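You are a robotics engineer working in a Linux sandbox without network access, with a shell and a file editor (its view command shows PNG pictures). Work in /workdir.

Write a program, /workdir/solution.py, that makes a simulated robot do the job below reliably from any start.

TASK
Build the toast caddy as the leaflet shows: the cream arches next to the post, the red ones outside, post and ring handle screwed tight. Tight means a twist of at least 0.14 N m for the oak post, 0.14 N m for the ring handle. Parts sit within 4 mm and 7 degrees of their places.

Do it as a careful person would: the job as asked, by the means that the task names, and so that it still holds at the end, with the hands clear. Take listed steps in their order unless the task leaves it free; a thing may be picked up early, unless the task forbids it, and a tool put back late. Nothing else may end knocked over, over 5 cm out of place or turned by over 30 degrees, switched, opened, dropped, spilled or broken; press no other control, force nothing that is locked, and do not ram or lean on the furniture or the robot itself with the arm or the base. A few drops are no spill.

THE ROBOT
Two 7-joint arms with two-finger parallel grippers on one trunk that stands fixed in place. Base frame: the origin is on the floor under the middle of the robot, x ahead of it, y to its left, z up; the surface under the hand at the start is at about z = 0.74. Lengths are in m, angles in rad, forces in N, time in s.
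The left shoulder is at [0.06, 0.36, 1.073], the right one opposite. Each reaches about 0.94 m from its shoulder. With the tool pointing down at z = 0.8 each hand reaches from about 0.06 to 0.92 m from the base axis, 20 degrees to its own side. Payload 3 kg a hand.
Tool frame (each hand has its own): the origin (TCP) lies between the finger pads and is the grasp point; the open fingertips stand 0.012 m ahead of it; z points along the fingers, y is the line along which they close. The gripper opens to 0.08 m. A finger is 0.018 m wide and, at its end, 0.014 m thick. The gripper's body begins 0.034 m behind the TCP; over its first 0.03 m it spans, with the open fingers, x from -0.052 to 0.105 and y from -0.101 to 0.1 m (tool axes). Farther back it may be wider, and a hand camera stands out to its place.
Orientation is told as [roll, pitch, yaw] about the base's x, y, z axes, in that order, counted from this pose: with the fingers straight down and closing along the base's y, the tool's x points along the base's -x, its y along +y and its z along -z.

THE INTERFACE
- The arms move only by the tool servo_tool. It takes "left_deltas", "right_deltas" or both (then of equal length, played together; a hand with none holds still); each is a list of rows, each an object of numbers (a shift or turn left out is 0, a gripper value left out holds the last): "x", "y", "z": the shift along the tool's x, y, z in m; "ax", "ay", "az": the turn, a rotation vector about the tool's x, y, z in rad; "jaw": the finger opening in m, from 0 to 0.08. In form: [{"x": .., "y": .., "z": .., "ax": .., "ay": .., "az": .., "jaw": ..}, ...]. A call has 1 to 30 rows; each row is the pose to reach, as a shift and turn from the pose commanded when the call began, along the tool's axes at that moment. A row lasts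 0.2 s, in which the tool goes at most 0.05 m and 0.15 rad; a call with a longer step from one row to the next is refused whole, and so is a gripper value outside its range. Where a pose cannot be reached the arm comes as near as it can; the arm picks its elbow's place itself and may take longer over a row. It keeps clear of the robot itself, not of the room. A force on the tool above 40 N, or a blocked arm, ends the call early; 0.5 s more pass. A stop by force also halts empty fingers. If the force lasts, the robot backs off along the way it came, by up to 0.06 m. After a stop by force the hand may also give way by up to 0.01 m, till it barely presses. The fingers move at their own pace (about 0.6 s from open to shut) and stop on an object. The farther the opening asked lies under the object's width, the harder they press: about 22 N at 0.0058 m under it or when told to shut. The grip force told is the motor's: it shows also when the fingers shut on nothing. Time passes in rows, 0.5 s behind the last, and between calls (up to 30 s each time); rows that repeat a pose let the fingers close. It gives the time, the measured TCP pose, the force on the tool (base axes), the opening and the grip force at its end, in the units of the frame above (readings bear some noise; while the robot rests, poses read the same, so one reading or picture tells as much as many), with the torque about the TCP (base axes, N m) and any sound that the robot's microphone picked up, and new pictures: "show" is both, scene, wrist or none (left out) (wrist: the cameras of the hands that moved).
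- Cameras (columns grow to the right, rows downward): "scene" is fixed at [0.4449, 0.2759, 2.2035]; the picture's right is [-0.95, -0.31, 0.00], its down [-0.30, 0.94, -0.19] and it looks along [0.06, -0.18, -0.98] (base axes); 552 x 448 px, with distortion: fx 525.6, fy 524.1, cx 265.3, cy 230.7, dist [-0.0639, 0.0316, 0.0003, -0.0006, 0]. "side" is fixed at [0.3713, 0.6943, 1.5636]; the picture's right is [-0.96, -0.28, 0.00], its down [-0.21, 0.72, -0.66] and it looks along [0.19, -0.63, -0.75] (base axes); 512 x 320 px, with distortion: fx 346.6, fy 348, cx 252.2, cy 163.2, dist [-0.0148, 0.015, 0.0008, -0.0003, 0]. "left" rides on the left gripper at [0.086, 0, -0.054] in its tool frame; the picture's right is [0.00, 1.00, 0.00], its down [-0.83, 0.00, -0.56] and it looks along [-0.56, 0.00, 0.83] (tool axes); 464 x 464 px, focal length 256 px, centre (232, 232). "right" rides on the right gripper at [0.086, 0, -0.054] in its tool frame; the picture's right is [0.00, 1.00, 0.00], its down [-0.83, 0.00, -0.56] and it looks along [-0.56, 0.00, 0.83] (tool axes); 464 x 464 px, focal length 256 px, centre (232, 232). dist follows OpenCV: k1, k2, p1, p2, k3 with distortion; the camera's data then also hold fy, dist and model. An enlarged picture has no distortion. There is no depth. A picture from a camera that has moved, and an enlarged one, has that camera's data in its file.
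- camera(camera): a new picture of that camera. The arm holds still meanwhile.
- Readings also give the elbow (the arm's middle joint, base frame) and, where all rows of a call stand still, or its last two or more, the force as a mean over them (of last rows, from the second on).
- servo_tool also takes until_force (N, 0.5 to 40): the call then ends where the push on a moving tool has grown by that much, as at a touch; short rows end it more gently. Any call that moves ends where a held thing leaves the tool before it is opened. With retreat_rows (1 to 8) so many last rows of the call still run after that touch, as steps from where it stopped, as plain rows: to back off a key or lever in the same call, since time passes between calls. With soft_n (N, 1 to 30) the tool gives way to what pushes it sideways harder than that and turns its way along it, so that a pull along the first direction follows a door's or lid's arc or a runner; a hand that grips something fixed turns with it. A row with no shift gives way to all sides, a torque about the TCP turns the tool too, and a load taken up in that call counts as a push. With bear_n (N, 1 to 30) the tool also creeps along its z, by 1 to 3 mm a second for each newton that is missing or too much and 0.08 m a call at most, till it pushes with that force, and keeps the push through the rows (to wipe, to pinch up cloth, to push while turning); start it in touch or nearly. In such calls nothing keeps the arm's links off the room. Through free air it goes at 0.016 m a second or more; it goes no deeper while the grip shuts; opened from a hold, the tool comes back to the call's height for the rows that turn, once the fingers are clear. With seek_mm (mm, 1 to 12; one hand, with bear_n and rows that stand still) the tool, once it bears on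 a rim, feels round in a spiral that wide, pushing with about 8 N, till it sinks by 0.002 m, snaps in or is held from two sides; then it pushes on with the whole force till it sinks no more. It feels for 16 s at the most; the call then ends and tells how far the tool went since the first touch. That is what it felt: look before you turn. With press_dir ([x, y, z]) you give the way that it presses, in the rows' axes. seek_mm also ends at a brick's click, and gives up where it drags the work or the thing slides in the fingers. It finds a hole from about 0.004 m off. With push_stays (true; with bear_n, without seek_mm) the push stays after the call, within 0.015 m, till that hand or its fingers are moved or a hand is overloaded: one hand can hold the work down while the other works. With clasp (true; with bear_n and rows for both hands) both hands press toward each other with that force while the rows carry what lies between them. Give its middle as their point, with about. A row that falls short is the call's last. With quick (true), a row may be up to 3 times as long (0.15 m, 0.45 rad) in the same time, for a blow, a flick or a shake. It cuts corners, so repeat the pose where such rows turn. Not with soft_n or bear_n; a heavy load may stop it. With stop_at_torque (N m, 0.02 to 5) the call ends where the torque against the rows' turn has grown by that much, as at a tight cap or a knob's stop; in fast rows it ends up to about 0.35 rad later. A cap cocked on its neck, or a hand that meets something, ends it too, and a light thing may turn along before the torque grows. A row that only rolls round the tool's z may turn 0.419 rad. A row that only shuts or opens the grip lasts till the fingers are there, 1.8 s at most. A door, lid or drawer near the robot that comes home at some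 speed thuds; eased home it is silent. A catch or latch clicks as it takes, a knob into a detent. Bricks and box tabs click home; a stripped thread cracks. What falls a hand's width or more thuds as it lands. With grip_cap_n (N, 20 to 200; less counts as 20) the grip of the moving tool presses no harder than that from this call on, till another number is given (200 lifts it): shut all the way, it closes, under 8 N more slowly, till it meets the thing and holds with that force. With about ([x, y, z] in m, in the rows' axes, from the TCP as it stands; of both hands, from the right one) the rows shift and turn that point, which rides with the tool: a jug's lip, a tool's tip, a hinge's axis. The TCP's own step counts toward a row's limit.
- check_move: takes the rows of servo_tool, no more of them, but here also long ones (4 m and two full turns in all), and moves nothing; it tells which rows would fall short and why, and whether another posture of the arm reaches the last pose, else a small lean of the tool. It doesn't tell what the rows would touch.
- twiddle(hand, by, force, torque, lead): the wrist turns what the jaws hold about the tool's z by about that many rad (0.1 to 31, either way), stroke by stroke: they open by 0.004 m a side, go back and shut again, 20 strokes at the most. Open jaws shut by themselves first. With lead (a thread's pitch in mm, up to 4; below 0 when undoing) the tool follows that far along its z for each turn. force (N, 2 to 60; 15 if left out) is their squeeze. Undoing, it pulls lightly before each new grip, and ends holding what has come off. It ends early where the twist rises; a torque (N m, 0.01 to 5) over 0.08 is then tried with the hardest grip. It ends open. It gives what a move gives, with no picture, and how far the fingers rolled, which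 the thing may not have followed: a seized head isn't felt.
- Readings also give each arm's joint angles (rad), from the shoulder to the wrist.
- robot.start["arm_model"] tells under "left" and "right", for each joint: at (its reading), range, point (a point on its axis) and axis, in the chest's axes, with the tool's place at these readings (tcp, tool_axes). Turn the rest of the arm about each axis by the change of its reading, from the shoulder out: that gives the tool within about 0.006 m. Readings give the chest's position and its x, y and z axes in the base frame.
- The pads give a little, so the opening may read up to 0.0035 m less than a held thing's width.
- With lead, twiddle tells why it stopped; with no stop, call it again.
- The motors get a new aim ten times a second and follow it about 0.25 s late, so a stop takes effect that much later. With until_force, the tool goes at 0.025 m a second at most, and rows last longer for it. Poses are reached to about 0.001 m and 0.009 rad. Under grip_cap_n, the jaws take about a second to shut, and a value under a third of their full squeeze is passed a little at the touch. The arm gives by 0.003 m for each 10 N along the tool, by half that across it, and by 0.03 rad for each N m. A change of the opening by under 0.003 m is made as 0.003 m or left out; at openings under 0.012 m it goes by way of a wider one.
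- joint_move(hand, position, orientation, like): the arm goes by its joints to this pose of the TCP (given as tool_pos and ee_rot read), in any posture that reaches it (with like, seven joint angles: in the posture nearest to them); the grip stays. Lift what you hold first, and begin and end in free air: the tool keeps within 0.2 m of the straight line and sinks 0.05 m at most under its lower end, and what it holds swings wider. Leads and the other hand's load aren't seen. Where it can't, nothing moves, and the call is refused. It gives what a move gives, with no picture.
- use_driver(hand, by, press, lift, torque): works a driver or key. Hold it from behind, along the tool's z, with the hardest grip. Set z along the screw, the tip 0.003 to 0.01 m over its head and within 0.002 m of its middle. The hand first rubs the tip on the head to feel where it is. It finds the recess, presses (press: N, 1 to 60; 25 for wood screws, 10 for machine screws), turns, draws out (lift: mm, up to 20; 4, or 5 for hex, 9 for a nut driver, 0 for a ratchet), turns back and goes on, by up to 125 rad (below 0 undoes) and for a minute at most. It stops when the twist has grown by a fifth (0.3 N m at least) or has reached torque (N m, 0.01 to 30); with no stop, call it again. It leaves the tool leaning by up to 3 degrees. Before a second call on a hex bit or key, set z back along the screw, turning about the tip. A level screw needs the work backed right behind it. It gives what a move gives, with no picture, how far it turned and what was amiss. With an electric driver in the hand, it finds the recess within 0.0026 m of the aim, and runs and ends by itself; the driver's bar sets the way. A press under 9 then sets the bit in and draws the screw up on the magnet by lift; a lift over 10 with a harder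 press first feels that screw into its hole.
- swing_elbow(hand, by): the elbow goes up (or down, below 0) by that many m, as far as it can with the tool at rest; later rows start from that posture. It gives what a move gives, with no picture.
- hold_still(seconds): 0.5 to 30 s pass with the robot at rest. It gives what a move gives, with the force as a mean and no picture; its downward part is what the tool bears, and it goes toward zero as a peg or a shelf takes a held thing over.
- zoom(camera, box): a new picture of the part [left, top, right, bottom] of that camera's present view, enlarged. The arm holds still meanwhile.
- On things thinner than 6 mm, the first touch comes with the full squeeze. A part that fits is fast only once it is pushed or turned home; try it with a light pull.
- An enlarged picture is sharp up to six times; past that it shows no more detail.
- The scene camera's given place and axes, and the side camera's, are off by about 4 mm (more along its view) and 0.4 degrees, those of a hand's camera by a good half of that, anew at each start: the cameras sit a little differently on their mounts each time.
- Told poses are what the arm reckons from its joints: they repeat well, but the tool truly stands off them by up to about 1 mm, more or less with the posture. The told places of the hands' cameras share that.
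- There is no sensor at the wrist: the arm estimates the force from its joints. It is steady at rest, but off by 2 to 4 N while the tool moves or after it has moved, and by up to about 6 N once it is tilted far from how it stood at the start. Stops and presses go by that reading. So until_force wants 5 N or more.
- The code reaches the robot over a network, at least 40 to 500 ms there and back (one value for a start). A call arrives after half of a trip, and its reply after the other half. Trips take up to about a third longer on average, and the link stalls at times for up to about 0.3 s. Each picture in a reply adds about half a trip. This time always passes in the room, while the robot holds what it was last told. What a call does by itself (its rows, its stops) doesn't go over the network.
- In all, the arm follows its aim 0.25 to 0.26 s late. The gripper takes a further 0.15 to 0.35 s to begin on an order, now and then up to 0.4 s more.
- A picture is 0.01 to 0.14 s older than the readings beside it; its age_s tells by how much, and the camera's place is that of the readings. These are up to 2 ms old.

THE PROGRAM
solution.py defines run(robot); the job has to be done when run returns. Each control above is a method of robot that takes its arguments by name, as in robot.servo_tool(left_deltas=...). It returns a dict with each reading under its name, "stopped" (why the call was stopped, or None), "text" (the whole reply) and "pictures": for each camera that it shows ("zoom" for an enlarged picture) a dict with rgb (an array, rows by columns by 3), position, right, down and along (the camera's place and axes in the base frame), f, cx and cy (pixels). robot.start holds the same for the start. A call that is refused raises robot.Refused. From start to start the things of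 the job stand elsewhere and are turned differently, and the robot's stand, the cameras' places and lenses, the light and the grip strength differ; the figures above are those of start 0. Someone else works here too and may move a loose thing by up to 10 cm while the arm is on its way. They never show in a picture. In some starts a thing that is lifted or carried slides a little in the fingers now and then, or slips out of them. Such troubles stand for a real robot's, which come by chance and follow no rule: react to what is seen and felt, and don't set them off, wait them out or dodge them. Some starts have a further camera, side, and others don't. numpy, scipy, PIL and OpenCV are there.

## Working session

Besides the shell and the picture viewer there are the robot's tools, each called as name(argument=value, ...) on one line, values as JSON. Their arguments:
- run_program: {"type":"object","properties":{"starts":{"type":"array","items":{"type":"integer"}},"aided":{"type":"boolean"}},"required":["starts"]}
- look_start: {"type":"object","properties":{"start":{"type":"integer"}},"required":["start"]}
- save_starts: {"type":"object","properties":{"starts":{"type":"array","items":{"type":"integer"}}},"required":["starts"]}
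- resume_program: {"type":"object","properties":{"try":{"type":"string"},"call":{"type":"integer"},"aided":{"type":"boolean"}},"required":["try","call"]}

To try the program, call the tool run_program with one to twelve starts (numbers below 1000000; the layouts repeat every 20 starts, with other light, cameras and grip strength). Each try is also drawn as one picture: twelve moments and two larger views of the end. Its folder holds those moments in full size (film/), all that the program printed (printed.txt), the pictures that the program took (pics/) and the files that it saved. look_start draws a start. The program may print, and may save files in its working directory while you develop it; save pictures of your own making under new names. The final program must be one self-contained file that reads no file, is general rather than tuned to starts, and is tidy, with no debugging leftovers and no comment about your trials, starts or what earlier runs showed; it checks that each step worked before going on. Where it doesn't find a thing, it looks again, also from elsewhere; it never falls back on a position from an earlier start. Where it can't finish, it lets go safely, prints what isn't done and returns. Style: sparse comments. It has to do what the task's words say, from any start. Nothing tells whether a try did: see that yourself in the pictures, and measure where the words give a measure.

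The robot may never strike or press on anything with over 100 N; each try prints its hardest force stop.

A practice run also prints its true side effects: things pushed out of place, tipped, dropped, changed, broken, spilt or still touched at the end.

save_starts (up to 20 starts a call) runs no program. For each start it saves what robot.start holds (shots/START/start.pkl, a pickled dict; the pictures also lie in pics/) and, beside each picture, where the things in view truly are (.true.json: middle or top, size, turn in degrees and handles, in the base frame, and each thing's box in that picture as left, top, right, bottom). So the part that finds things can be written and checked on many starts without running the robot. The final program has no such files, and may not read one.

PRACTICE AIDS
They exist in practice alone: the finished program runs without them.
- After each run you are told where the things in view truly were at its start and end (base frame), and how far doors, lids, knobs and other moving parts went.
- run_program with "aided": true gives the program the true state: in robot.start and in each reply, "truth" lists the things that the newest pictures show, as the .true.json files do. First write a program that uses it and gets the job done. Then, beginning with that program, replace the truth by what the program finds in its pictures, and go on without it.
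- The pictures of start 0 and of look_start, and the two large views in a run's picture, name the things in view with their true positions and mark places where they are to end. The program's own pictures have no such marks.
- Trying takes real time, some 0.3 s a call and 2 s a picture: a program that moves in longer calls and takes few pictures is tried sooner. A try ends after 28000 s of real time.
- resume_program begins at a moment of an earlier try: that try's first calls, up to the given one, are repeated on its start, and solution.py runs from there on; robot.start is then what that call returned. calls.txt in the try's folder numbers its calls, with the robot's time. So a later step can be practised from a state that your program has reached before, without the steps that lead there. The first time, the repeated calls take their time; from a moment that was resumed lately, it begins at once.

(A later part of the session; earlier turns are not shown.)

```bash
cd /workdir/dev; wc -l p*.py; cat p4.py | sed -n 1,420p
```

```text
   253 p1.py
   645 p2.py
   632 p2_old.py
   152 p3.py
   782 p4.py
  2464 total
# ---------------------------------------------------------------- the job

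NEEDED = {TALL: 4, LOW: 4, JAM: 1, BUTTER: 1, TRAY: 2, RING: 1, POST: 1}
POST_PLACE = shift(z=SEAT)
HOVER, REACH = 0.026, 0.76
LEAD, THREAD = 0.001 / (2 * np.pi), 18.4


class Job:
    def __init__(self, robot):
        self.robot, self.state = robot, robot.start
        self.arms = [Arm(self, "left"), Arm(self, "right")]
        self.base = self.level = self.leaflet = None
        self.boards = np.zeros((1, 3))
        self.loose, self.fitted, self.racks, self.tried, self.views = [], [], [], [], []
        self.rng = np.random.default_rng(0)

    def call(self, name, **arguments):
        reply = getattr(self.robot, name)(**arguments)
        if "clock" in reply:
            self.state = self.robot.hold_still(seconds=1.0) if "left the tool" in (reply["stopped"] or "") else reply
            for arm in self.arms:
                arm.feel()
        return reply

    def other(self, arm):
        return self.arms[arm is self.arms[0]]

    def nearer(self, part):
        return self.arms[int(part.centre[1] < 0)]

    # ---- what stands where

    def parts(self, without=None):
        return [p for p in self.loose if p is not without] + [Part(kind, self.base @ place) for kind, place in self.fitted]

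    def missing(self, kind):
        return NEEDED[kind] - sum(part.kind is kind for part in self.parts())

    def points(self, without=None):
        clouds = [p.points for p in self.parts(without)] + [apply(T, CLOUDS["rack"]) for T in self.racks]
        clouds += [apply(T, CLOUDS[name]) for name, T in (("base", self.base), ("leaflet", self.leaflet)) if T is not None]
        return np.concatenate(clouds + [self.boards])

    def pieces(self, around, without=None):
        return [piece for p in self.parts(without) if np.linalg.norm(p.centre - around) < 0.3 for piece in p.pieces]

    def sits(self, part, place, ease=1.0):
        D, straight = inv(self.base @ place) @ part.T, np.cos(0.115 * ease)
        any_way = part.kind is RING or len(part.kind.spins) > 2
        near = np.linalg.norm(D[:3, 3]) < ease * (0.005 if part.kind in SCREWED else 0.004 if part.kind in ARCHES else 0.0032)
        return near and D[2, 2] > straight and (any_way or abs(D[0, 0]) > straight)

    # ---- moving

    def route(self, arm, goal):
        """Up, across at the lowest clear height, and down."""
        start, points = arm.tool, self.points(arm.load)
        for height in np.arange(0.84, 1.2, 0.02):
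            ends = [raised(start, height), raised(goal, height)]
            poses = [T for T in arm.path(ends, 0.6) if T[2, 3] > height - 1e-4]
            rooms = [min(clearance(points, T, 0.08)) for T in poses]
            if arm.load:
                rooms += [distance(apply(inv(T @ arm.grip), points), [arm.load.kind.cloud]) for T in poses]
                rooms += [apply(T @ arm.grip, arm.load.kind.cloud)[:, 2].min() - TABLE - 0.01 for T in poses]
            if min(rooms) > 0.022:
                break
        return [T for T, end in zip(ends, (start, goal)) if T[2, 3] > end[2, 3] + 1e-4] + [goal]

    def travel(self, arm, goal, jaw=None):
        arm.go(*self.route(arm, goal), jaw=jaw)
        off, askew = gap(arm.tool, goal)
        if off > 0.006 or askew > 0.05:
            note("short", arm.name, off, askew, goal[:3, 3], arm.joints, arm.solve(goal), self.state["stopped"])  #D
            raise Trouble(f"the {arm.name} hand did not get where it should")

    def park(self, arm):
        if gap(arm.tool, arm.home)[0] > 0.02:
            for mover in [self.other(arm)] * (not arm.reaches(*self.route(arm, arm.home))) + [arm]:
                mover.go(*self.route(mover, mover.home))
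        if arm.wound and gap(arm.tool, self.other(arm).tool)[0] > 0.45:
            note("unwind", arm.name, arm.joints)  #D
            self.call("joint_move", hand=arm.name, position=arm.read("tool_pos").tolist(), orientation=arm.read("ee_rot").tolist(),
                      like=arm.solve(arm.tool)[0].tolist())

    # ---- looking

    def look(self, arm, around=None, radius=0.0):
        if around is None:
            view = View(self.call("camera", camera=arm.name)["pictures"][arm.name], arm)
        else:
            sight = Sight(arm.tool @ LENS)
            half = int(np.clip(radius / sight.scale(around), 40, 232))
            u, v = (int(c) for c in np.clip(sight.project(around), half, 464 - half))
            reply = self.call("zoom", camera=arm.name, box=[u - half, v - half, u + half, v + half])
            view = View(reply["pictures"]["zoom"], arm)
        other = self.other(arm)
        return view.behind(moved(hand_pieces(other.width), other.tool))

    def vantage(self, arm, part, lenses, across=None, marks=None):
        """Bring a hand's camera to see a part from another side than these lenses do.

        It should look partly along the direction across, and see the marks as well."""
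        other, centre = self.other(arm), part.centre
        points, theirs = self.points(part), other.spheres(other.tool, other.joints, part.kind in SCREWED)
        blocking = self.pieces(centre, part) + moved(hand_pieces(other.width), other.tool)
        rays, options = [unit(centre - lens[:3, 3]) for lens in lenses], []
        for yaw, far, pitch in self.rng.uniform([-np.pi, 0.27, -0.3], [np.pi, 0.5, 0.4], (240, 3)):
            P = looking_at(centre, far, yaw, pitch)
            q, margin = arm.solve(P)
            room = apart(arm.spheres(P, q), theirs)
            if margin < 0.02 or room < 0.01 or min(clearance(points, P, 0.08)) < 0.025:
                continue
            sight = Sight(P @ LENS, 300, (116, 116), (232, 232)).behind(blocking)
            ray = sight.lens[:3, 2]
            worth = sight.shows(part.points[::7]).mean() * min([0.6] + [np.linalg.norm(np.cross(ray, r)) for r in rays]) / 0.6
            if across is not None:
                worth *= 0.3 + min(abs(ray @ across), 0.55)
            if marks is not None:
                worth *= 0.3 + 0.7 * min(sight.behind(part.pieces).shows(marks).mean() / 0.5, 1)
            ease = 0.3 * min(margin, 0.4) + 2 * min(room, 0.06) - 0.03 * np.abs(q - arm.joints).max() - 0.5 * far
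            options.append((worth + ease, P))
        for score, P in best_first(options)[:16]:
            if arm.reaches(*self.route(arm, P)):
                note("  vantage", len(options), score, max(o[0] for o in options))  #D
                return arm.go(*self.route(arm, P), jaw=0.08)
        raise Trouble(f"no place from which to see the {part.kind.name}")

    def look_round(self, part, radius):
        """Four views of a part from different sides, by the nearer hand."""
        arm = self.nearer(part)
        self.park(self.other(arm))
        views = []
        for _ in range(4):
            self.vantage(arm, part, [view.lens for view in views])
            views.append(self.look(arm, part.centre, radius))
        return views

    def overview(self, vary):
        views = []
        for arm in self.arms:
            self.park(self.other(arm))
            for x, y, pitch in ((0.38, 0.40, 0.05), (0.62, 0.40, 0.3), (0.52, 0.12, 0.3)):
                dx, dy, yaw = vary * self.rng.uniform(-1, 1, 3) * [0.06, 0.08, 0.8]
                arm.go(*self.route(arm, tool_down((x + dx, y * arm.side + dy, 1.08), yaw, pitch)), jaw=0.08)
                views.append(self.look(arm))
        return views

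    def follow_base(self, views, search=True):
        """Find the base again; of its two alike ways round, keep the one that is in use."""
        covered, enough = [view.behind(self.pieces(self.base[:3, 3])) for view in views], 0.5 - 0.016 * len(self.fitted)
        T, share = fit_base(covered, self.base, reaches=(0.007, 0.004, 0.002, 0.0012))
        note("  base", (T[:3, 3] - self.base[:3, 3]) * 1e3, np.degrees(yaw_of(inv(self.base) @ T)), share)  #D
        if search and share < enough:
            T, share = find_loaded(views, self.base, self.fitted) if len(self.fitted) > 4 else find_base(views)
            enough -= 0.1 * (len(self.fitted) <= 4)
            note("find base", share)  #D
        if share >= enough:
            self.base = shift(*T[:2, 3], self.level) @ rz(yaw_of(T) + np.pi * (T[:3, 0] @ self.base[:3, 0] < 0))
        return share >= enough

    def watch(self, arm):
        return self.follow_base([self.look(arm, self.base[:3, 3], 0.21)])

    def prepare(self):
        for attempt in range(4):
            views = self.overview(attempt > 0)
            for arm in self.arms:
                wood = np.concatenate([v.tint[v.mask("wood") * v.free > 0.5] for v in views if v.arm is arm])
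                arm.cast = np.median(wood, axis=0) - WOOD if len(wood) else arm.cast
            self.base, share = find_base(views[2::3])
            if share > 0.35 and all(self.calibrate(arm) for arm in self.arms[::-1]):
                break
        else:
            raise Trouble("the base was not found")
        for view in views:
            view.lens, view.masks = nudged(view.told, np.zeros(3), view.arm.mount), {}
        self.level, self.leaflet, self.boards = self.base[2, 3], find_leaflet(views), find_boards(views)
        self.take_stock(views, NEEDED, 1)
        self.racks = [p.T for p in self.loose if p.kind in ARCHES]

    def calibrate(self, arm):
        self.park(self.other(arm))
        views = []
        for yaw, pitch, far in ((0.9, -0.1, 0.29), (0, 0.3, 0.3), (-1.3, 0, 0.28), (-2.6, 0.1, 0.3)):
            arm.go(*self.route(arm, looking_at(self.base[:3, 3], far, yaw * arm.side, pitch)))
            views.append(self.look(arm, self.base[:3, 3], 0.19))
        self.base, used = calibrate(views, self.base)
        note("calibrated", used, arm.mount * 1e3, arm.cast, self.base[2, 3] * 1e3 - 740)  #D
        return used >= 2

    def hide_fixtures(self, views):
        for view in views:
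            view.hide(moved(STUD, self.base) + ([] if self.leaflet is None else moved(LEAFLET, self.leaflet)))

    def take_stock(self, views, kinds, rests=None):
        """Look for the parts that are not accounted for."""
        self.views = views
        self.hide_fixtures(views)
        for kind in kinds:
            for view in views:
                view.hide([piece for part in self.parts() for piece in part.pieces], 0.004)
            found = find(views, kind, kind.rests[:rests], self.missing(kind))
            note("stock", kind.name, *((round(m, 2), apply(T, kind.centre) * 1e3, round(T[2, 2], 2)) for m, T in found))  #D
            self.loose += [Part(kind, T) for mark, T in found if mark > 0.8 * kind.sure]

    def search(self, views, part, near, reach):
        """Find a part in any pose; true if it shows."""
        views, kind = [view.behind(self.pieces(near, part)) for view in views], part.kind
        others = np.concatenate([p.points for p in self.parts(part)] + [np.zeros((1, 3))])
        mark, T = track(views, kind, part.T, 0.5 * FALLEN)
        found = [(1.1 * mark, T)] + find_fallen(views, kind, others, near, reach)
        mark, T = max(found, key=lambda item: item[0])
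        note("search", kind.name, mark, apply(T, kind.centre) * 1e3, T[:3, 2], [round(m, 2) for m, _ in found], shot=(views, kind, T)); keep(self, views, part, near, T)  #D
        part.T, part.known, part.upset = T, True, True
        return mark > max(kind.sure, 0.22)

    def locate(self, part):
        views = self.look_round(part, 0.17)
        self.follow_base(views, search=False)
        self.hide_fixtures(views)
        if not self.search(views, part, part.centre, 0.22):
            self.loose.remove(part)

    def survey(self, kind):
        """Look over the whole table for a lost part, then closely where it seems to be."""
        views, before = self.overview(True), list(self.loose)
        self.follow_base(views[2::3])
        self.take_stock([copy(view) for view in views], [kind])
        if self.missing(kind):
            part = Part(kind, self.base)
            self.hide_fixtures(views)
            self.search(views, part, np.array([0.6, 0, TABLE]), np.array([0.36, 0.7]))
            self.loose.append(part)
        for part in [p for p in self.loose if p not in before]:
            self.locate(part)

    # ---- choosing grasps

    def fittings(self, arm, part, grip, width, place):
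        """Rated ways to set the part at its place, best first."""
        points, found = self.points(part), []
        for spin in part.kind.spins:
            T = shift(z=ENTRY[part.kind][1] - 0.002) @ self.base @ place @ spin @ inv(grip)
            score = rating(arm, points, [T, shift(z=0.03) @ T], width + 0.003)
            if score is not None and part.kind in SCREWED:
                score += 0.3 * min(arm.winding(arm.solve(T)[0])[0] - 3.7, 0)
            if score is not None:
                found.append((score - 0.8 * arm.side * T[1, 2], place @ spin))
        return best_first(found)

    def reachable(self, arm, fits, grip):
        return next((spun for _, spun in fits[:6] if arm.reaches(*self.route(arm, self.base @ spun @ inv(grip)))), None)

    def plans(self, arm, part, place, pinches=False):
        """Ways to pick the part up: with grasps that can fit it, or with any pinch."""
        if part.centre[1] * arm.side < -0.15:
            return []
        points, floor, found = self.points(None if pinches else part), part.floor, []
        points = points[np.linalg.norm(points - part.centre, axis=1) < 0.25]

        def rated(grasp, picks):
            for G in picks:
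                T = part.T @ G
                score = rating(arm, points, [T, T @ shift(z=-0.04), shift(z=0.03) @ T], grasp.opening, floor)
                if score is not None:
                    yield score, G

        def add(score, grasp, G, fits):
            score -= sum(np.all(np.less(gap(part.T @ G, other), (0.012, 0.6))) for other in self.tried)
            score -= np.linalg.norm((self.base @ place)[:3, 3] - arm.points[0])
            found.append(Plan(score + self.rng.normal(0, 0.02), arm, part, grasp, G, fits))

        for grasp, ease in pinch_grasps(part) if pinches else ():
            skews = [np.zeros(3), *self.rng.uniform(-1, 1, (5, 3)) * [0.3, 0.12, 0.3]]
            for score, G in islice(rated(grasp, (grasp.pose @ pose(R=turn(skew)) for skew in skews)), 1):
                add(score + ease - 3 * gap(G, grasp.pose)[1], grasp, G, [])
        for grasp in () if pinches else GRASPS[part.kind]:
            picks = best_first(rated(grasp, [spin @ grasp.pose for spin in part.kind.spins]))[:4]
            fits = self.fittings(arm, part, inv(grasp.pose), grasp.width, place) if picks else []
            for score, G in picks if fits else ():
                add(min(score, fits[0][0]) + 0.3 * (score + fits[0][0]) - grasp.cost, grasp, G, fits)
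        return found

    def options(self, parts, place):
        """Plans, best first: those that fit a part at once, then those for a hand-over, then any."""
        for plan in best_first(plan for part in parts for arm in self.arms for plan in self.plans(arm, part, place))[:30]:
            self.park(self.other(plan.arm))
            if plan.score > 0 and self.reachable(plan.arm, plan.fits, inv(plan.grasp.pose)) is not None:
                yield plan
        plans = best_first(plan for part in parts for arm in self.arms for plan in self.plans(arm, part, place, True))
        for plan in plans[:40]:
            if plan.score > plans[0].score - 1.2 and self.exchanges(plan.arm, plan.part, inv(plan.pick), plan.grasp.width, place):
                yield plan
        yield from plans[:40]

    def choose(self, kind, place):
        """A part that has fallen goes first, as it may be in the way."""
        for arm in (arm for arm in self.arms if arm.wound):
            self.park(arm)
        for upset in (True, False) if len(self.tried) < 4 else ():
            for plan in self.options([p for p in self.loose if p.kind is kind and p.upset == upset], place):
                arm, T = plan.arm, plan.part.T @ plan.pick
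                self.park(self.other(arm))
                if arm.reaches(*self.route(arm, T @ shift(z=-0.04)), T):
                    note("chose", arm.name, kind.name, plan.part.centre * 1e3, plan.score, len(plan.fits), plan.grasp.width, plan.grasp.pose[:3, 3] * 1e3, T[:3, 2])  #D
                    return plan
        self.tried = []
        for part in (p for p in self.loose if p.kind is kind):
            part.known = False
            if part.upset:
                self.nudge(part, place)
        raise Trouble(f"no {kind.name} in sight that can be picked up")

    def nudges(self, part, place):
        """Ways to shove a hemmed-in part toward the open, or a tray that is nearly home the rest of the way."""
        points, own, found = self.points(part), part.points, []
        points = points[np.linalg.norm(points - part.centre, axis=1) < 0.2]
        walls, rest = cKDTree(points[points[:, 2] > part.floor + 0.002]), (self.base @ place - part.T)[:2, 3]
        for heading, yaw, pitch, roll in self.rng.uniform(-1, 1, (2500, 4)) * [np.pi, np.pi, 0.7, 0.4]:
            homing = part.kind is TRAY and np.linalg.norm(rest) < 0.03 and heading > 2
            way = np.r_[unit(rest), 0] if homing else rz(heading)[:3, 0]
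            first = tool_down(self.rng.choice(own) + 0.007 * UP, yaw, pitch) @ rx(roll)
            while distance(apply(inv(first), own), [SHUT]) < 0.003:
                first = pose(-0.002 * way) @ first
            if min(*clearance(points, first, 0.003, part.floor), clearance(own, first, 0.003)[1]) < 0.002:
                continue
            steps = np.linspace(0, np.linalg.norm(rest) + 0.001 if homing else self.rng.uniform(0.02, 0.08), 8)
            steps = list(takewhile(lambda s: min(clearance(points, pose((s + 0.005) * way) @ first, 0.003, part.floor)) > 0.002, steps))
            if len(steps) > 4:
                rooms = np.array([np.minimum(walls.query(own[::4] + s * way)[0], 0.04) for s in steps])
                touching = (rooms < 0.004).mean(1)
                worth = 100 * (rooms[-1] - rooms[0]).mean() + 10 * steps[-1] - 25 * (touching.max() - touching[0])
                found.append((len(steps) if homing else worth, first, pose((steps[-1] + 0.005) * way) @ first))
        return best_first(found)

    def nudge(self, part, place):
        arm = self.nearer(part)
        self.park(self.other(arm))
        for _, first, last in self.nudges(part, place)[:20]:
            above = shift(z=0.035) @ first
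            if rating(arm, self.points(), [above], 0.003) is not None and arm.reaches(*self.route(arm, above), first, last):
                note("nudge", arm.name, first[:3, 3] * 1e3, last[:3, 3] * 1e3, first[:3, 2])  #D
                self.travel(arm, above, 0.003)
                if arm.go(first, speed=0.07, until_force=7):
                    arm.go(last, speed=0.09, until_force=8)
                part.T = pose(arm.tool[:3, 3] - first[:3, 3]) @ part.T
                return arm.go(arm.tool @ shift(z=-0.04), speed=0.4)

    def exchanges(self, giver, part, grip, width, place):
        """Ways for the other hand to take a held part over: its grasp, and where the giver holds out the part."""
        taker, found = self.other(giver), []
        hand = apply(inv(grip), cloud(hand_pieces(width + 0.012), 0.006, 300))
        for grasp in GRASPS[part.kind]:
            rooms = [(min(distance(apply(inv(G @ shift(z=-back)), hand), hand_pieces(grasp.opening)) for back in (0, 0.02, 0.04)), G)
                     for G in (spin @ grasp.pose for spin in part.kind.spins)]
            rooms = [(room, G) for room, G in rooms if room > 0.004]
            if rooms and self.fittings(taker, part, inv(grasp.pose), grasp.width, place):
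                found += [(score + 40 * room - grasp.cost, grasp, G, T) for room, G in rooms for score, T in self.meetings(giver, grip @ G)]
        return best_first(found)

    def meetings(self, giver, relative):
        """Rated poses for the giver at which the taker can stand at the relative pose."""
        taker, z = self.other(giver), relative[:3, 2]
        between, across = unit(UP + z + [1e-3, 0, 0]), unit(UP - z)
        across = unit(across - between * (across @ between))
        own = pose(R=np.c_[np.cross(across, between), across, between])
        for yaw in (-0.5, 0, 0.5):
            for roll in (-0.25, 0, 0.25):
                T = tool_down((0.45, 0, 1.03), yaw + np.pi * (giver.side > 0)) @ rx(roll) @ inv(own)
                margin = min(giver.solve(T)[1], taker.solve(T @ relative)[1])
                if margin > 0:
                    yield min(margin, 0.5) - 0.2 * (T @ relative)[2, 2], T

    # ---- picking up and putting down

    def take(self, arm, part, grasp, G, spread):
        """Find the part from two sides and close the fingers on it."""
        kind, views, part.known = part.kind, [], False
        self.vantage(arm, part, [part.T @ G @ shift(z=-0.04) @ LENS], (part.T @ G)[:3, 1])
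        for step in range(2):
            views.append(self.look(arm, part.centre, kind.radius + 0.035).behind(self.pieces(part.centre, part)))
            mark, T = track(views, kind, part.T, spread)
            if step:
                mark = min(mark, 2 * track(views[1:], kind, T, 0.1 * spread)[0])
            note("see", mark, (apply(T, kind.centre) - part.centre) * 1e3, np.degrees(gap(T, part.T)[1]), shot=(views, kind, T))  #D
            if mark < kind.sure:
                raise Trouble(f"the {kind.name} is not where it was")
            part.T = T @ rz(-yaw_of(inv(part.T) @ T)) if len(kind.spins) > 2 else T
            if not step:
                self.approach(arm, part.T @ G @ shift(z=-0.04), grasp.opening)
        goal = part.T @ G
        self.tried.append(goal)
        if arm.go(goal @ shift(z=-0.035), until_force=7):
            arm.go(goal, speed=0.07, until_force=7)
        if gap(arm.tool, goal)[0] > 0.006:
            note("met", *offsets(inv(goal) @ arm.tool), arm.read("force"), arm.read("ft_torque"), clearance(self.points(part), goal, grasp.opening))  #D
            arm.go(arm.tool @ shift(z=-0.04), speed=0.4)
            raise Trouble(f"the fingers met something on the way to the {kind.name}")
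        width = arm.jaw(0)
        note("grip", width, gap(arm.tool, goal)[0] * 1e3, self.state["stopped"])  #D
        if not -0.0045 < width - grasp.width < 0.002 or width < 0.0025:
            arm.jaw(max(grasp.opening, width + 0.006))
            arm.go(arm.tool @ shift(z=-0.04), speed=0.4)
            raise Trouble(f"the fingers did not close on the {kind.name}")
        offset = (inv(arm.tool) @ goal)[:3, 3] * [1, 0, 1]
        arm.load, arm.grasp, arm.grip = part, grasp, pose(offset) @ inv(grasp.pose)
        part.T = arm.tool @ arm.grip
        self.tried.pop()

    def approach(self, arm, goal, opening):
        if self.other(arm).load:
            arm.go(goal @ shift(z=-0.08), goal, jaw=opening)
        else:
            self.travel(arm, goal, opening)

    def grab(self, kind, place):
        _, arm, part, grasp, G, _ = self.choose(kind, place)
        self.take(arm, part, grasp, G, FALLEN if part.upset else slack(kind, part.T))
        part.origin = part.T
```

```bash
cd /workdir; ls; ls dev
```

```text
dev
pics
runs
shots
solution.py
start0
B013.pkl
a.txt
b.txt
ba.py
bad0.pkl
bad1.pkl
bak14
bak18
basic.py
build.sh
cal005.pkl
calib.py
col.py
collect.py
data.py
dbg.py
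dr.py
e1.py
e2.py
e3.py
e4.py
e5.py
e6.py
e7.py
e8.py
ed.py
exp.py
geo1.py
geo2.py
lg.sh
m.png
m2.png
mont.py
off.py
p1.py
p2.py
p2_old.py
p3.py
p4.py
scenes0.png
scenes1.png
sk.py
sub.py
t_a.py
t_bad.py
t_base.py
t_chk.py
t_close.py
t_cream.py
t_fall.py
t_fb.py
t_find.py
t_geo.py
t_geo2.py
t_k.py
t_leaf.py
t_nudge.py
t_plan.py
t_pot.py
t_ring.py
t_shape.py
t_stock.py
t_v.py
t_why.py
truth.py
```

```bash
cd /workdir/dev; cat p4.py | sed -n 420,790p
```

```text
        part.origin = part.T
        return arm

    def pick(self, kind, place):
        arm = self.grab(kind, place)
        start, T = arm.tool, arm.load.T
        if kind in ARCHES and T[2, 2] > 0.99:
            # An arch that leans would wedge in its slot and lift the rack.
            start = nudged(T, 0.009 * UP, np.r_[0, 0, 0, -T[2, 1], 0, 0]) @ inv(arm.grip)
        if not arm.go(start, start, shift(z=0.025) @ start, until_force=15):
            self.tried.append(arm.load.T @ arm.grasp.pose)
            self.let_go(arm)
            raise Trouble(f"the {kind.name} is caught on something")
        return arm

    def spots(self, arm):
        """Poses for putting the held part down: turned on the spot where it stood, or on bare table."""
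        part, kind, points = arm.load, arm.load.kind, self.points(arm.load)
        grid = np.mgrid[0.3:0.82:0.035, -0.63:0.64:0.035, TABLE:TABLE + 1].reshape(3, -1).T
        discs = grid[:, None] + np.r_[circle(0.5, 0, 6), circle(1, 0, 12)] * (kind.radius + 0.015)
        bare = np.any([np.all(v.shows(discs) & (sample(v.mask("wood"), v.project(discs)) > 0.5), axis=1) for v in self.views], axis=0)
        tall, home = points[points[:, 2] > TABLE + 0.04][::5, :2], apply(part.origin, kind.centre)
        spots = sorted(grid[bare], key=lambda p: np.linalg.norm(p - home) - 3 * np.linalg.norm(tall - p[:2], axis=1).min(initial=0.13))
        rest = min((r @ spin for r in kind.rests for spin in kind.spins), key=lambda R: (R @ inv(arm.grip))[2, 2])
        rest = rz(yaw_of(part.origin @ inv(arm.grip)) - yaw_of(rest @ inv(arm.grip))) @ rest
        for spot in [np.array([*home[:2], BOARD])] * (kind is TRAY and not part.upset) + spots:
            for yaw in (0, 1.57, -1.57, 0.8, -0.8):
                T = pose(spot) @ rz(yaw) @ rest @ pose(-kind.centre)
                T[2, 3] += spot[2] - apply(T, kind.cloud)[:, 2].min()
                if distance(apply(inv(T), points[points[:, 2] > spot[2]]), [kind.cloud]) > 0.008:
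                    yield T

    def put_down(self, arm, place=None):
        """Set the held part down; given its place, so that it can be taken up again with a grasp that suits."""
        part = arm.load
        points = self.points(part)
        self.park(self.other(arm))
        for _, T in zip(range(200), self.spots(arm)):
            part.T, goal = T, T @ inv(arm.grip)
            if rating(arm, points, [goal, shift(z=0.04) @ goal], arm.width + 0.008) is None:
                continue
            if place is not None and T[2, 2] > 0.9 and not any(p.score > 1.8 for a in self.arms for p in self.plans(a, part, place)):
                continue
            if arm.reaches(*self.route(arm, goal)):
                break
        else:
            raise Trouble(f"no room to put the {part.kind.name} down")
        note("put down", part.centre * 1e3, np.degrees(gap(T, part.origin)[1]))  #D
        arm.go(*self.route(arm, shift(z=0.025) @ goal))
        arm.go(shift(z=-0.011) @ goal, speed=0.04, until_force=6)
        self.let_go(arm)
        part.known = part.upset = True

    def let_go(self, arm):
        part, width = arm.load, arm.width
        part.T, arm.load = arm.tool @ arm.grip, None
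        points = self.points(part)
        arm.jaw(width + next((more for more in (0.016, 0.008) if clearance(points, arm.tool, width + more)[0] > 0.002), 0.0035))
        arm.go(arm.tool @ shift(z=-0.02), speed=0.25)
        arm.go(arm.tool @ shift(z=-0.025))

    def hand_over(self, giver, place):
        taker, part = self.other(giver), giver.load
        self.park(taker)
        for _, grasp, G, T in self.exchanges(giver, part, giver.grip, giver.grasp.width, place)[:10]:
            if giver.reaches(*self.route(giver, T)):
                break
        else:
            return self.put_down(giver, place)
        self.travel(giver, T)
        part.T = giver.tool @ giver.grip
        note("hand over", [g is grasp for g in GRASPS[part.kind]].index(True))  #D
        self.take(taker, part, grasp, G, FALLEN)
        giver.load = None
        giver.jaw(giver.width + 0.016)
        giver.go(giver.tool @ shift(z=-0.03), speed=0.3)
        giver.go(giver.tool @ shift(z=-0.08))
        self.park(giver)

    def fetch(self, kind, place):
        """Get a part into a hand that can bring it to its place."""
        for _ in range(5):
            arm = next((a for a in self.arms if a.load), None) or self.pick(kind, place)
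            self.park(self.other(arm))
            fits = self.fittings(arm, arm.load, arm.grip, arm.width, place) if arm.grasp.cost is not None else []
            spun = self.reachable(arm, fits, arm.grip)
            if spun is not None:
                return arm, spun
            if fits and arm.wound:
                self.park(arm)
            else:
                self.hand_over(arm, place)
        raise Trouble(f"the place for the {kind.name} is out of reach")

    # ---- fitting

    def sights(self, arm, part, place):
        """Both cameras' views of a place, brought to agree on the base (for the ring: on the post)."""
        ring = part.kind is RING
        around, anchor = apply(self.base @ place, [0, 0, 0.02 if ring else 0.03]), POST_PLACE if ring else np.eye(4)
        views, anchored = [self.look(a, around, 0.055 if ring else 0.1) for a in (arm, self.other(arm))], False
        for view in views:
            was = self.base @ anchor
            if ring:
                T, share = fit_thing([view.behind(part.pieces)], POST, was, (0.003, 0.003, 0.001, 0.003, 0.003, 0.001))
            else:
                T, share = fit_base([view.behind(self.pieces(around))], was, (0.003, 0.003, 0.001, 0.002, 0.002, 0.01))
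            note("   anchor", (T[:3, 3] - was[:3, 3]) * 1e3, share, shot=([view], POST if ring else None, T))  #D
            if share > 0.3 and anchored:
                view.lens = was @ inv(T) @ view.lens
            elif share > 0.3:
                self.base, anchored = T @ inv(anchor), True
        if not anchored:
            raise Trouble(f"the place for the {part.kind.name} does not show")
        return [view.behind(self.pieces(around, part)) for view in views]

    def measure(self, arm, place):
        """Find how the part lies in the fingers; it can slide and turn only between the pads."""
        part = arm.load
        part.T = arm.tool @ arm.grip
        views = self.sights(arm, part, place)
        self.hide_fixtures(views if part.kind is POST else [])
        closing = np.abs(arm.grip[1, :3]) > 0.7
        spread = np.r_[np.where(closing, 0.001, 0.004), np.where(closing, 0.02 if part.kind is POST else 0.07, 0.008)]
        mark, T = track(views, part.kind, part.T, spread, inv(arm.grip)[:3, 3])
        if mark < 1.5 * part.kind.sure:
            mark, T = max((mark, T), track(views, part.kind, part.T, 2.5 * spread, inv(arm.grip)[:3, 3]), key=lambda item: item[0])
        note("held", mark, "slid", *offsets(inv(part.T) @ T), "at", *offsets(inv(self.base @ place) @ T), shot=(views, part.kind, T))  #D
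        if mark < 0.7 * part.kind.sure:
            raise Trouble(f"the {part.kind.name} does not show in the fingers")
        part.T, arm.grip = T, inv(arm.tool) @ T

    def insert(self, arm, place):
        part = arm.load
        entry, enough, play = ENTRY[part.kind]

        def over(height):
            return self.base @ place @ shift(z=height) @ inv(arm.grip)

        route = self.route(arm, over(entry + HOVER))
        arm.go(*route[:-1], raised(route[-1], route[0][2, 3]))
        part.T = arm.tool @ arm.grip
        self.watch(arm)
        if not arm.go(raised(over(entry + HOVER), arm.tool[2, 3]), over(entry + HOVER), until_force=10):
            arm.go(shift(z=0.03) @ arm.tool, speed=0.3)
            raise Trouble(f"something is in the way of the {part.kind.name}")
        part.T = arm.tool @ arm.grip
        edges = apply(self.base, BASE_POINTS[np.linalg.norm(BASE_POINTS[:, :2] - place[:2, 3], axis=1) < 0.1])
        self.vantage(self.other(arm), part, [arm.tool @ LENS], arm.tool[:3, 1], None if part.kind is RING else edges)
        for attempt in range(8):
            self.measure(arm, place)
            aside = shift(*play * np.sqrt(attempt) * leaning(2.4 * attempt)[::2])
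            points = self.points(part)
            depths = (-0.002, 0.002, 0.005, 0.008) if part.kind in ARCHES else (-0.002,)
            depth = next((h for h in depths if clearance(points, over(h), arm.width + 0.003)[0] > 0), depths[-1])
            if arm.go(over(entry + 0.012), over(entry + 0.003), speed=0.3, until_force=9):
                arm.play([aside @ over(h) for h in [entry + 0.002] * 2 + [*np.arange(entry, depth - 1e-4, -0.001)]], until_force=6)
            height = (inv(self.base @ place) @ arm.tool @ arm.grip)[2, 3]
            note("lowered", depth * 1e3, *offsets(inv(self.base @ place) @ arm.tool @ arm.grip), bool(self.state["stopped"]))  #D
            if height < enough:
                return
            arm.go(shift(z=entry + HOVER - height) @ arm.tool, speed=0.3)
        raise Trouble(f"the {part.kind.name} does not go in")

    def twist(self, arm, angle, sink):
        """Turn the held part clockwise about its own axis."""
        start, axis = arm.tool, (arm.tool @ arm.grip)[:3, 3]
        shares = np.linspace(0, 1, int(angle / 0.135) + 2)[1:]
        poses = [pose(axis - s * sink * UP) @ rz(-s * angle) @ pose(-axis) @ start for s in shares]
        arm.play(poses + poses[-1:])
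        arm.load.turned += angle

    def regrip(self, arm, place):
        """Open, wind the wrist back as far as it goes, and shut again on the part that stands on its stud."""
        part, grasp = arm.load, GRASPS[arm.load.kind][0]
        standing, height = arm.tool @ arm.grip, (self.base @ place)[2, 3] + LEAD * max(THREAD - part.turned, 0)
        part.T, arm.load = pose([*standing[:2, 3], height]) @ rz(yaw_of(standing)), None
        arm.jaw(0.074 if part.kind is RING else grasp.opening)
        room, ahead = arm.winding(arm.joints)[1], yaw_of(part.T @ grasp.pose) - yaw_of(arm.tool)
        back = room - (room - ahead) % (2 * np.pi / len(part.kind.spins))
        part.T = part.T @ rz(back - ahead)
        arm.play([part.T @ rz(a) @ grasp.pose for a in np.linspace(-back, 0, int(abs(back) / 0.135) + 2)])
        if not -0.0045 < arm.jaw(0) - grasp.width < 0.003:
            raise Trouble(f"the {part.kind.name} is not on its stud")
        arm.load, arm.grasp, arm.grip = part, grasp, inv(grasp.pose)

    def screw(self, arm, place):
        """Run the part down its thread, then go on in small steps under a light push until the twist has risen."""
        part, watcher = arm.load, self.other(arm)
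        twists, limit = part.twists, max(part.turned, THREAD) + 7
        while part.turned < THREAD - 1.201:
            angle = min(max(arm.winding(arm.joints)[0], 0), THREAD - 1.2 - part.turned)
            self.twist(arm, angle, LEAD * angle)
            self.regrip(arm, place)
            note("stroke", part.turned, arm.width, arm.joints[6], arm.read("force"), *offsets(inv(self.base @ place) @ arm.tool @ arm.grip))  #D
        self.watch(watcher)
        heading, push = self.base, 0.0
        while part.turned < THREAD + 0.55 or np.mean(twists[-4:]) - np.mean(twists[:10]) < 0.24:
            if arm.winding(arm.joints)[0] < 0.1:
                self.regrip(arm, place)
                push = 0.0
            sink = 0.002 if not push else 0.0003 * (arm.read("force")[2] < 5 and push < 0.005)
            self.twist(arm, 0.1, sink)
            push += sink
            twists.append(arm.read("ft_torque")[2])
            TW.append(f"{twists[-1] * 100:.0f}/{arm.read('force')[2]:.0f}")  #D
            if len(twists) > 12 and len(twists) % 3 == 0 and self.watch(watcher) and gap(self.base, heading)[1] > 0.1:
                break
            if part.turned > limit:
                raise Trouble(f"the {part.kind.name} does not come tight")
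        note("tight", part.turned, *TW, arm.width, np.degrees(gap(self.base, heading)[1])); TW.clear()  #D
        self.watch(watcher)
        if part.kind is POST:
            self.draw_near(arm, push)
        part.tight = True

    def far_end(self):
        """Which end of the base is harder to reach, and how far it is from the nearer shoulder."""
        reach = {s: min(np.linalg.norm((apply(self.base, [s * POT_X, 0, 0]) - arm.points[0])[:2]) for arm in self.arms) for s in (1, -1)}
        return max(reach.items(), key=lambda item: item[1])

    def draw_near(self, arm, push):
        """Slide the base lengthwise by its post until both ends are in reach."""
        end, reach = self.far_end()
        if reach > REACH + 0.005:
            self.park(self.other(arm))
            start, needed = shift(z=push + 0.001) @ arm.tool, (reach - REACH) / 0.85
            way = -end * np.clip(needed - 0.02, min(needed, 0.043), 0.09) * self.base[:3, 0]
            arm.go(start, pose(way) @ start, speed=0.08)
            self.base = shift(*(arm.tool - start)[:2, 3]) @ self.base
            arm.go(shift(z=-0.003) @ arm.tool, speed=0.05, until_force=6)
            arm.load.T = arm.tool @ arm.grip
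            self.vantage(self.other(arm), arm.load, [arm.tool @ LENS], None, apply(self.base, BASE_POINTS))
            self.watch(self.other(arm))

    def check(self, arm, part, place):
        goal = self.base @ place
        part.T = goal @ rz(yaw_of(inv(goal) @ part.T))
        mark, part.T = track(self.sights(arm, part, place), part.kind, part.T, np.r_[0.002, 0.002, 0.004, 0.04, 0.04, 0.02])
        note("check", mark, *offsets(inv(self.base @ place) @ part.T))  #D
        if mark < part.kind.sure or not self.sits(part, place):
            raise Trouble(f"the {part.kind.name} does not show in its place")

    def fit(self, kind, place):
        part = next((p for p in self.loose if p.kind is kind and p.known and self.sits(p, place)), None)
        if not part or kind in SCREWED and not part.tight:
            if part:
                arm = self.grab(kind, place)
            else:
                arm, spun = self.fetch(kind, place)
                self.insert(arm, spun)
                part = arm.load
                part.turned, part.twists, part.tight = 0.0, [], False
            try:
                if kind in SCREWED:
                    self.screw(arm, place)
            finally:
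                if arm.load:
                    self.let_go(arm)
            self.check(arm, part, place)
        self.loose.remove(part)
        self.fitted.append((kind, place @ rz(yaw_of(inv(self.base @ place) @ part.T)) if kind is RING else place))
        self.tried = []
        note("FITTED", kind.name)  #D

    # ---- the whole

    def steps(self):
        """The leaflet's steps; of two ends of the base, the one that is harder to reach comes first."""
        far, left = self.far_end()[0], np.copysign(1, self.base[1, 0])
        steps = [(POST, POST_PLACE)] + [(TRAY, shift(s * TRAY_X, 0, DECK)) for s in (far, -far)]
        for kind, slots in ((TALL, SLOTS[:2]), (LOW, SLOTS[2:])):
            steps += [(kind, shift(s * x, 0, DECK) @ rz(np.pi / 2)) for s in (far, -far) for x in slots]
        steps += [(BUTTER, shift(left * POT_X, 0, DECK)), (JAM, shift(-left * POT_X, 0, DECK))]
        return steps + [(RING, shift(z=SEAT + 0.112))]

    def back_off(self):
        """Draw empty hands back from whatever they are at."""
        for arm in self.arms:
            if not arm.load and arm.read("grasp_force") > 5:
                arm.jaw(arm.width + 0.012)
                arm.go(arm.tool @ shift(z=-0.04), speed=0.4)
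            elif not arm.load and self.other(arm).load and gap(arm.tool, self.other(arm).tool)[0] < 0.2:
                arm.go(arm.tool @ shift(z=-0.06), speed=0.5)

    def empty_hands(self):
        self.back_off()
        for arm in self.arms:
            if arm.load:
                self.put_down(arm)

    def recover(self, kind):
        """See again where the base and the parts in doubt are."""
        arm = self.arms[int(self.base[1, 3] < 0)]
        self.park(self.other(arm))
        arm.go(*self.route(arm, looking_at(self.base[:3, 3], 0.37, self.rng.uniform(-0.8, 0.8), 0.25)), jaw=0.08)
        if not self.follow_base([self.look(arm, self.base[:3, 3], 0.25)]):
            self.follow_base(self.overview(True)[2::3])
        for part in [p for p in self.loose if not p.known]:
            self.locate(part)
        if self.missing(kind):
            self.survey(kind)

    def do(self, kind, place):
        held = 0
        for attempt in range(20):
            try:
                self.back_off()
                held = held + 1 if any(arm.load for arm in self.arms) else 0
                if held > 2:
                    self.empty_hands()
                if not any(arm.load for arm in self.arms) and (attempt or not all(p.known for p in self.loose)):
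                    self.recover(kind)
                return self.fit(kind, place)
            except (Trouble, self.robot.Refused) as trouble:
                print(f"{trouble}; trying again")
        raise Trouble(f"the {kind.name} could not be fitted")

    def review(self):
        """Look at the caddy from all sides; a part that is clearly not in its place counts as loose again."""
        views = self.look_round(Part(POST, self.base @ POST_PLACE), 0.2)
        for _ in range(len(self.fitted) - 1) if self.follow_base(views) else ():
            kind, place = self.fitted.pop(1)
            part = Part(kind, self.base @ place)
            mark, part.T = track([view.behind(self.pieces(part.centre)) for view in views], kind, part.T, 0.4 * FALLEN)
            note("review", kind.name, mark, *offsets(inv(self.base @ place) @ part.T))  #D
            if mark > 0.5 * kind.sure and self.sits(part, place, 1.8):
                self.fitted.append((kind, place))
            else:
                part.T, part.known, part.tight = self.base @ place, False, True
                self.loose.append(part)

    def fill(self, steps):
        for kind, place in steps:
            if skip(self, kind):  #D
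                continue  #D
            if not any(k is kind and gap(T, place)[0] < 0.001 for k, T in self.fitted):
                self.do(kind, place)

    def build(self):
        self.prepare()
        steps = self.steps()
        self.fill(steps)
        self.review()
        self.fill(steps)


def run(robot):
    job = Job(robot)
    try:
        job.build()
        print("The toast caddy is built.")
    except (Trouble, robot.Refused) as trouble:
        missing = {kind.name: count - sum(k is kind for k, _ in job.fitted) for kind, count in NEEDED.items()}
        print(f"Not done: {trouble}. Not fitted:", ", ".join(f"{n} {name}" for name, n in missing.items() if n))
    finally:  #D
        dump()  #D
    try:
        job.empty_hands()
        for arm in job.arms:
            job.park(arm)
    except (Trouble, robot.Refused) as trouble:
        print(f"The hands are not clear: {trouble}")
```

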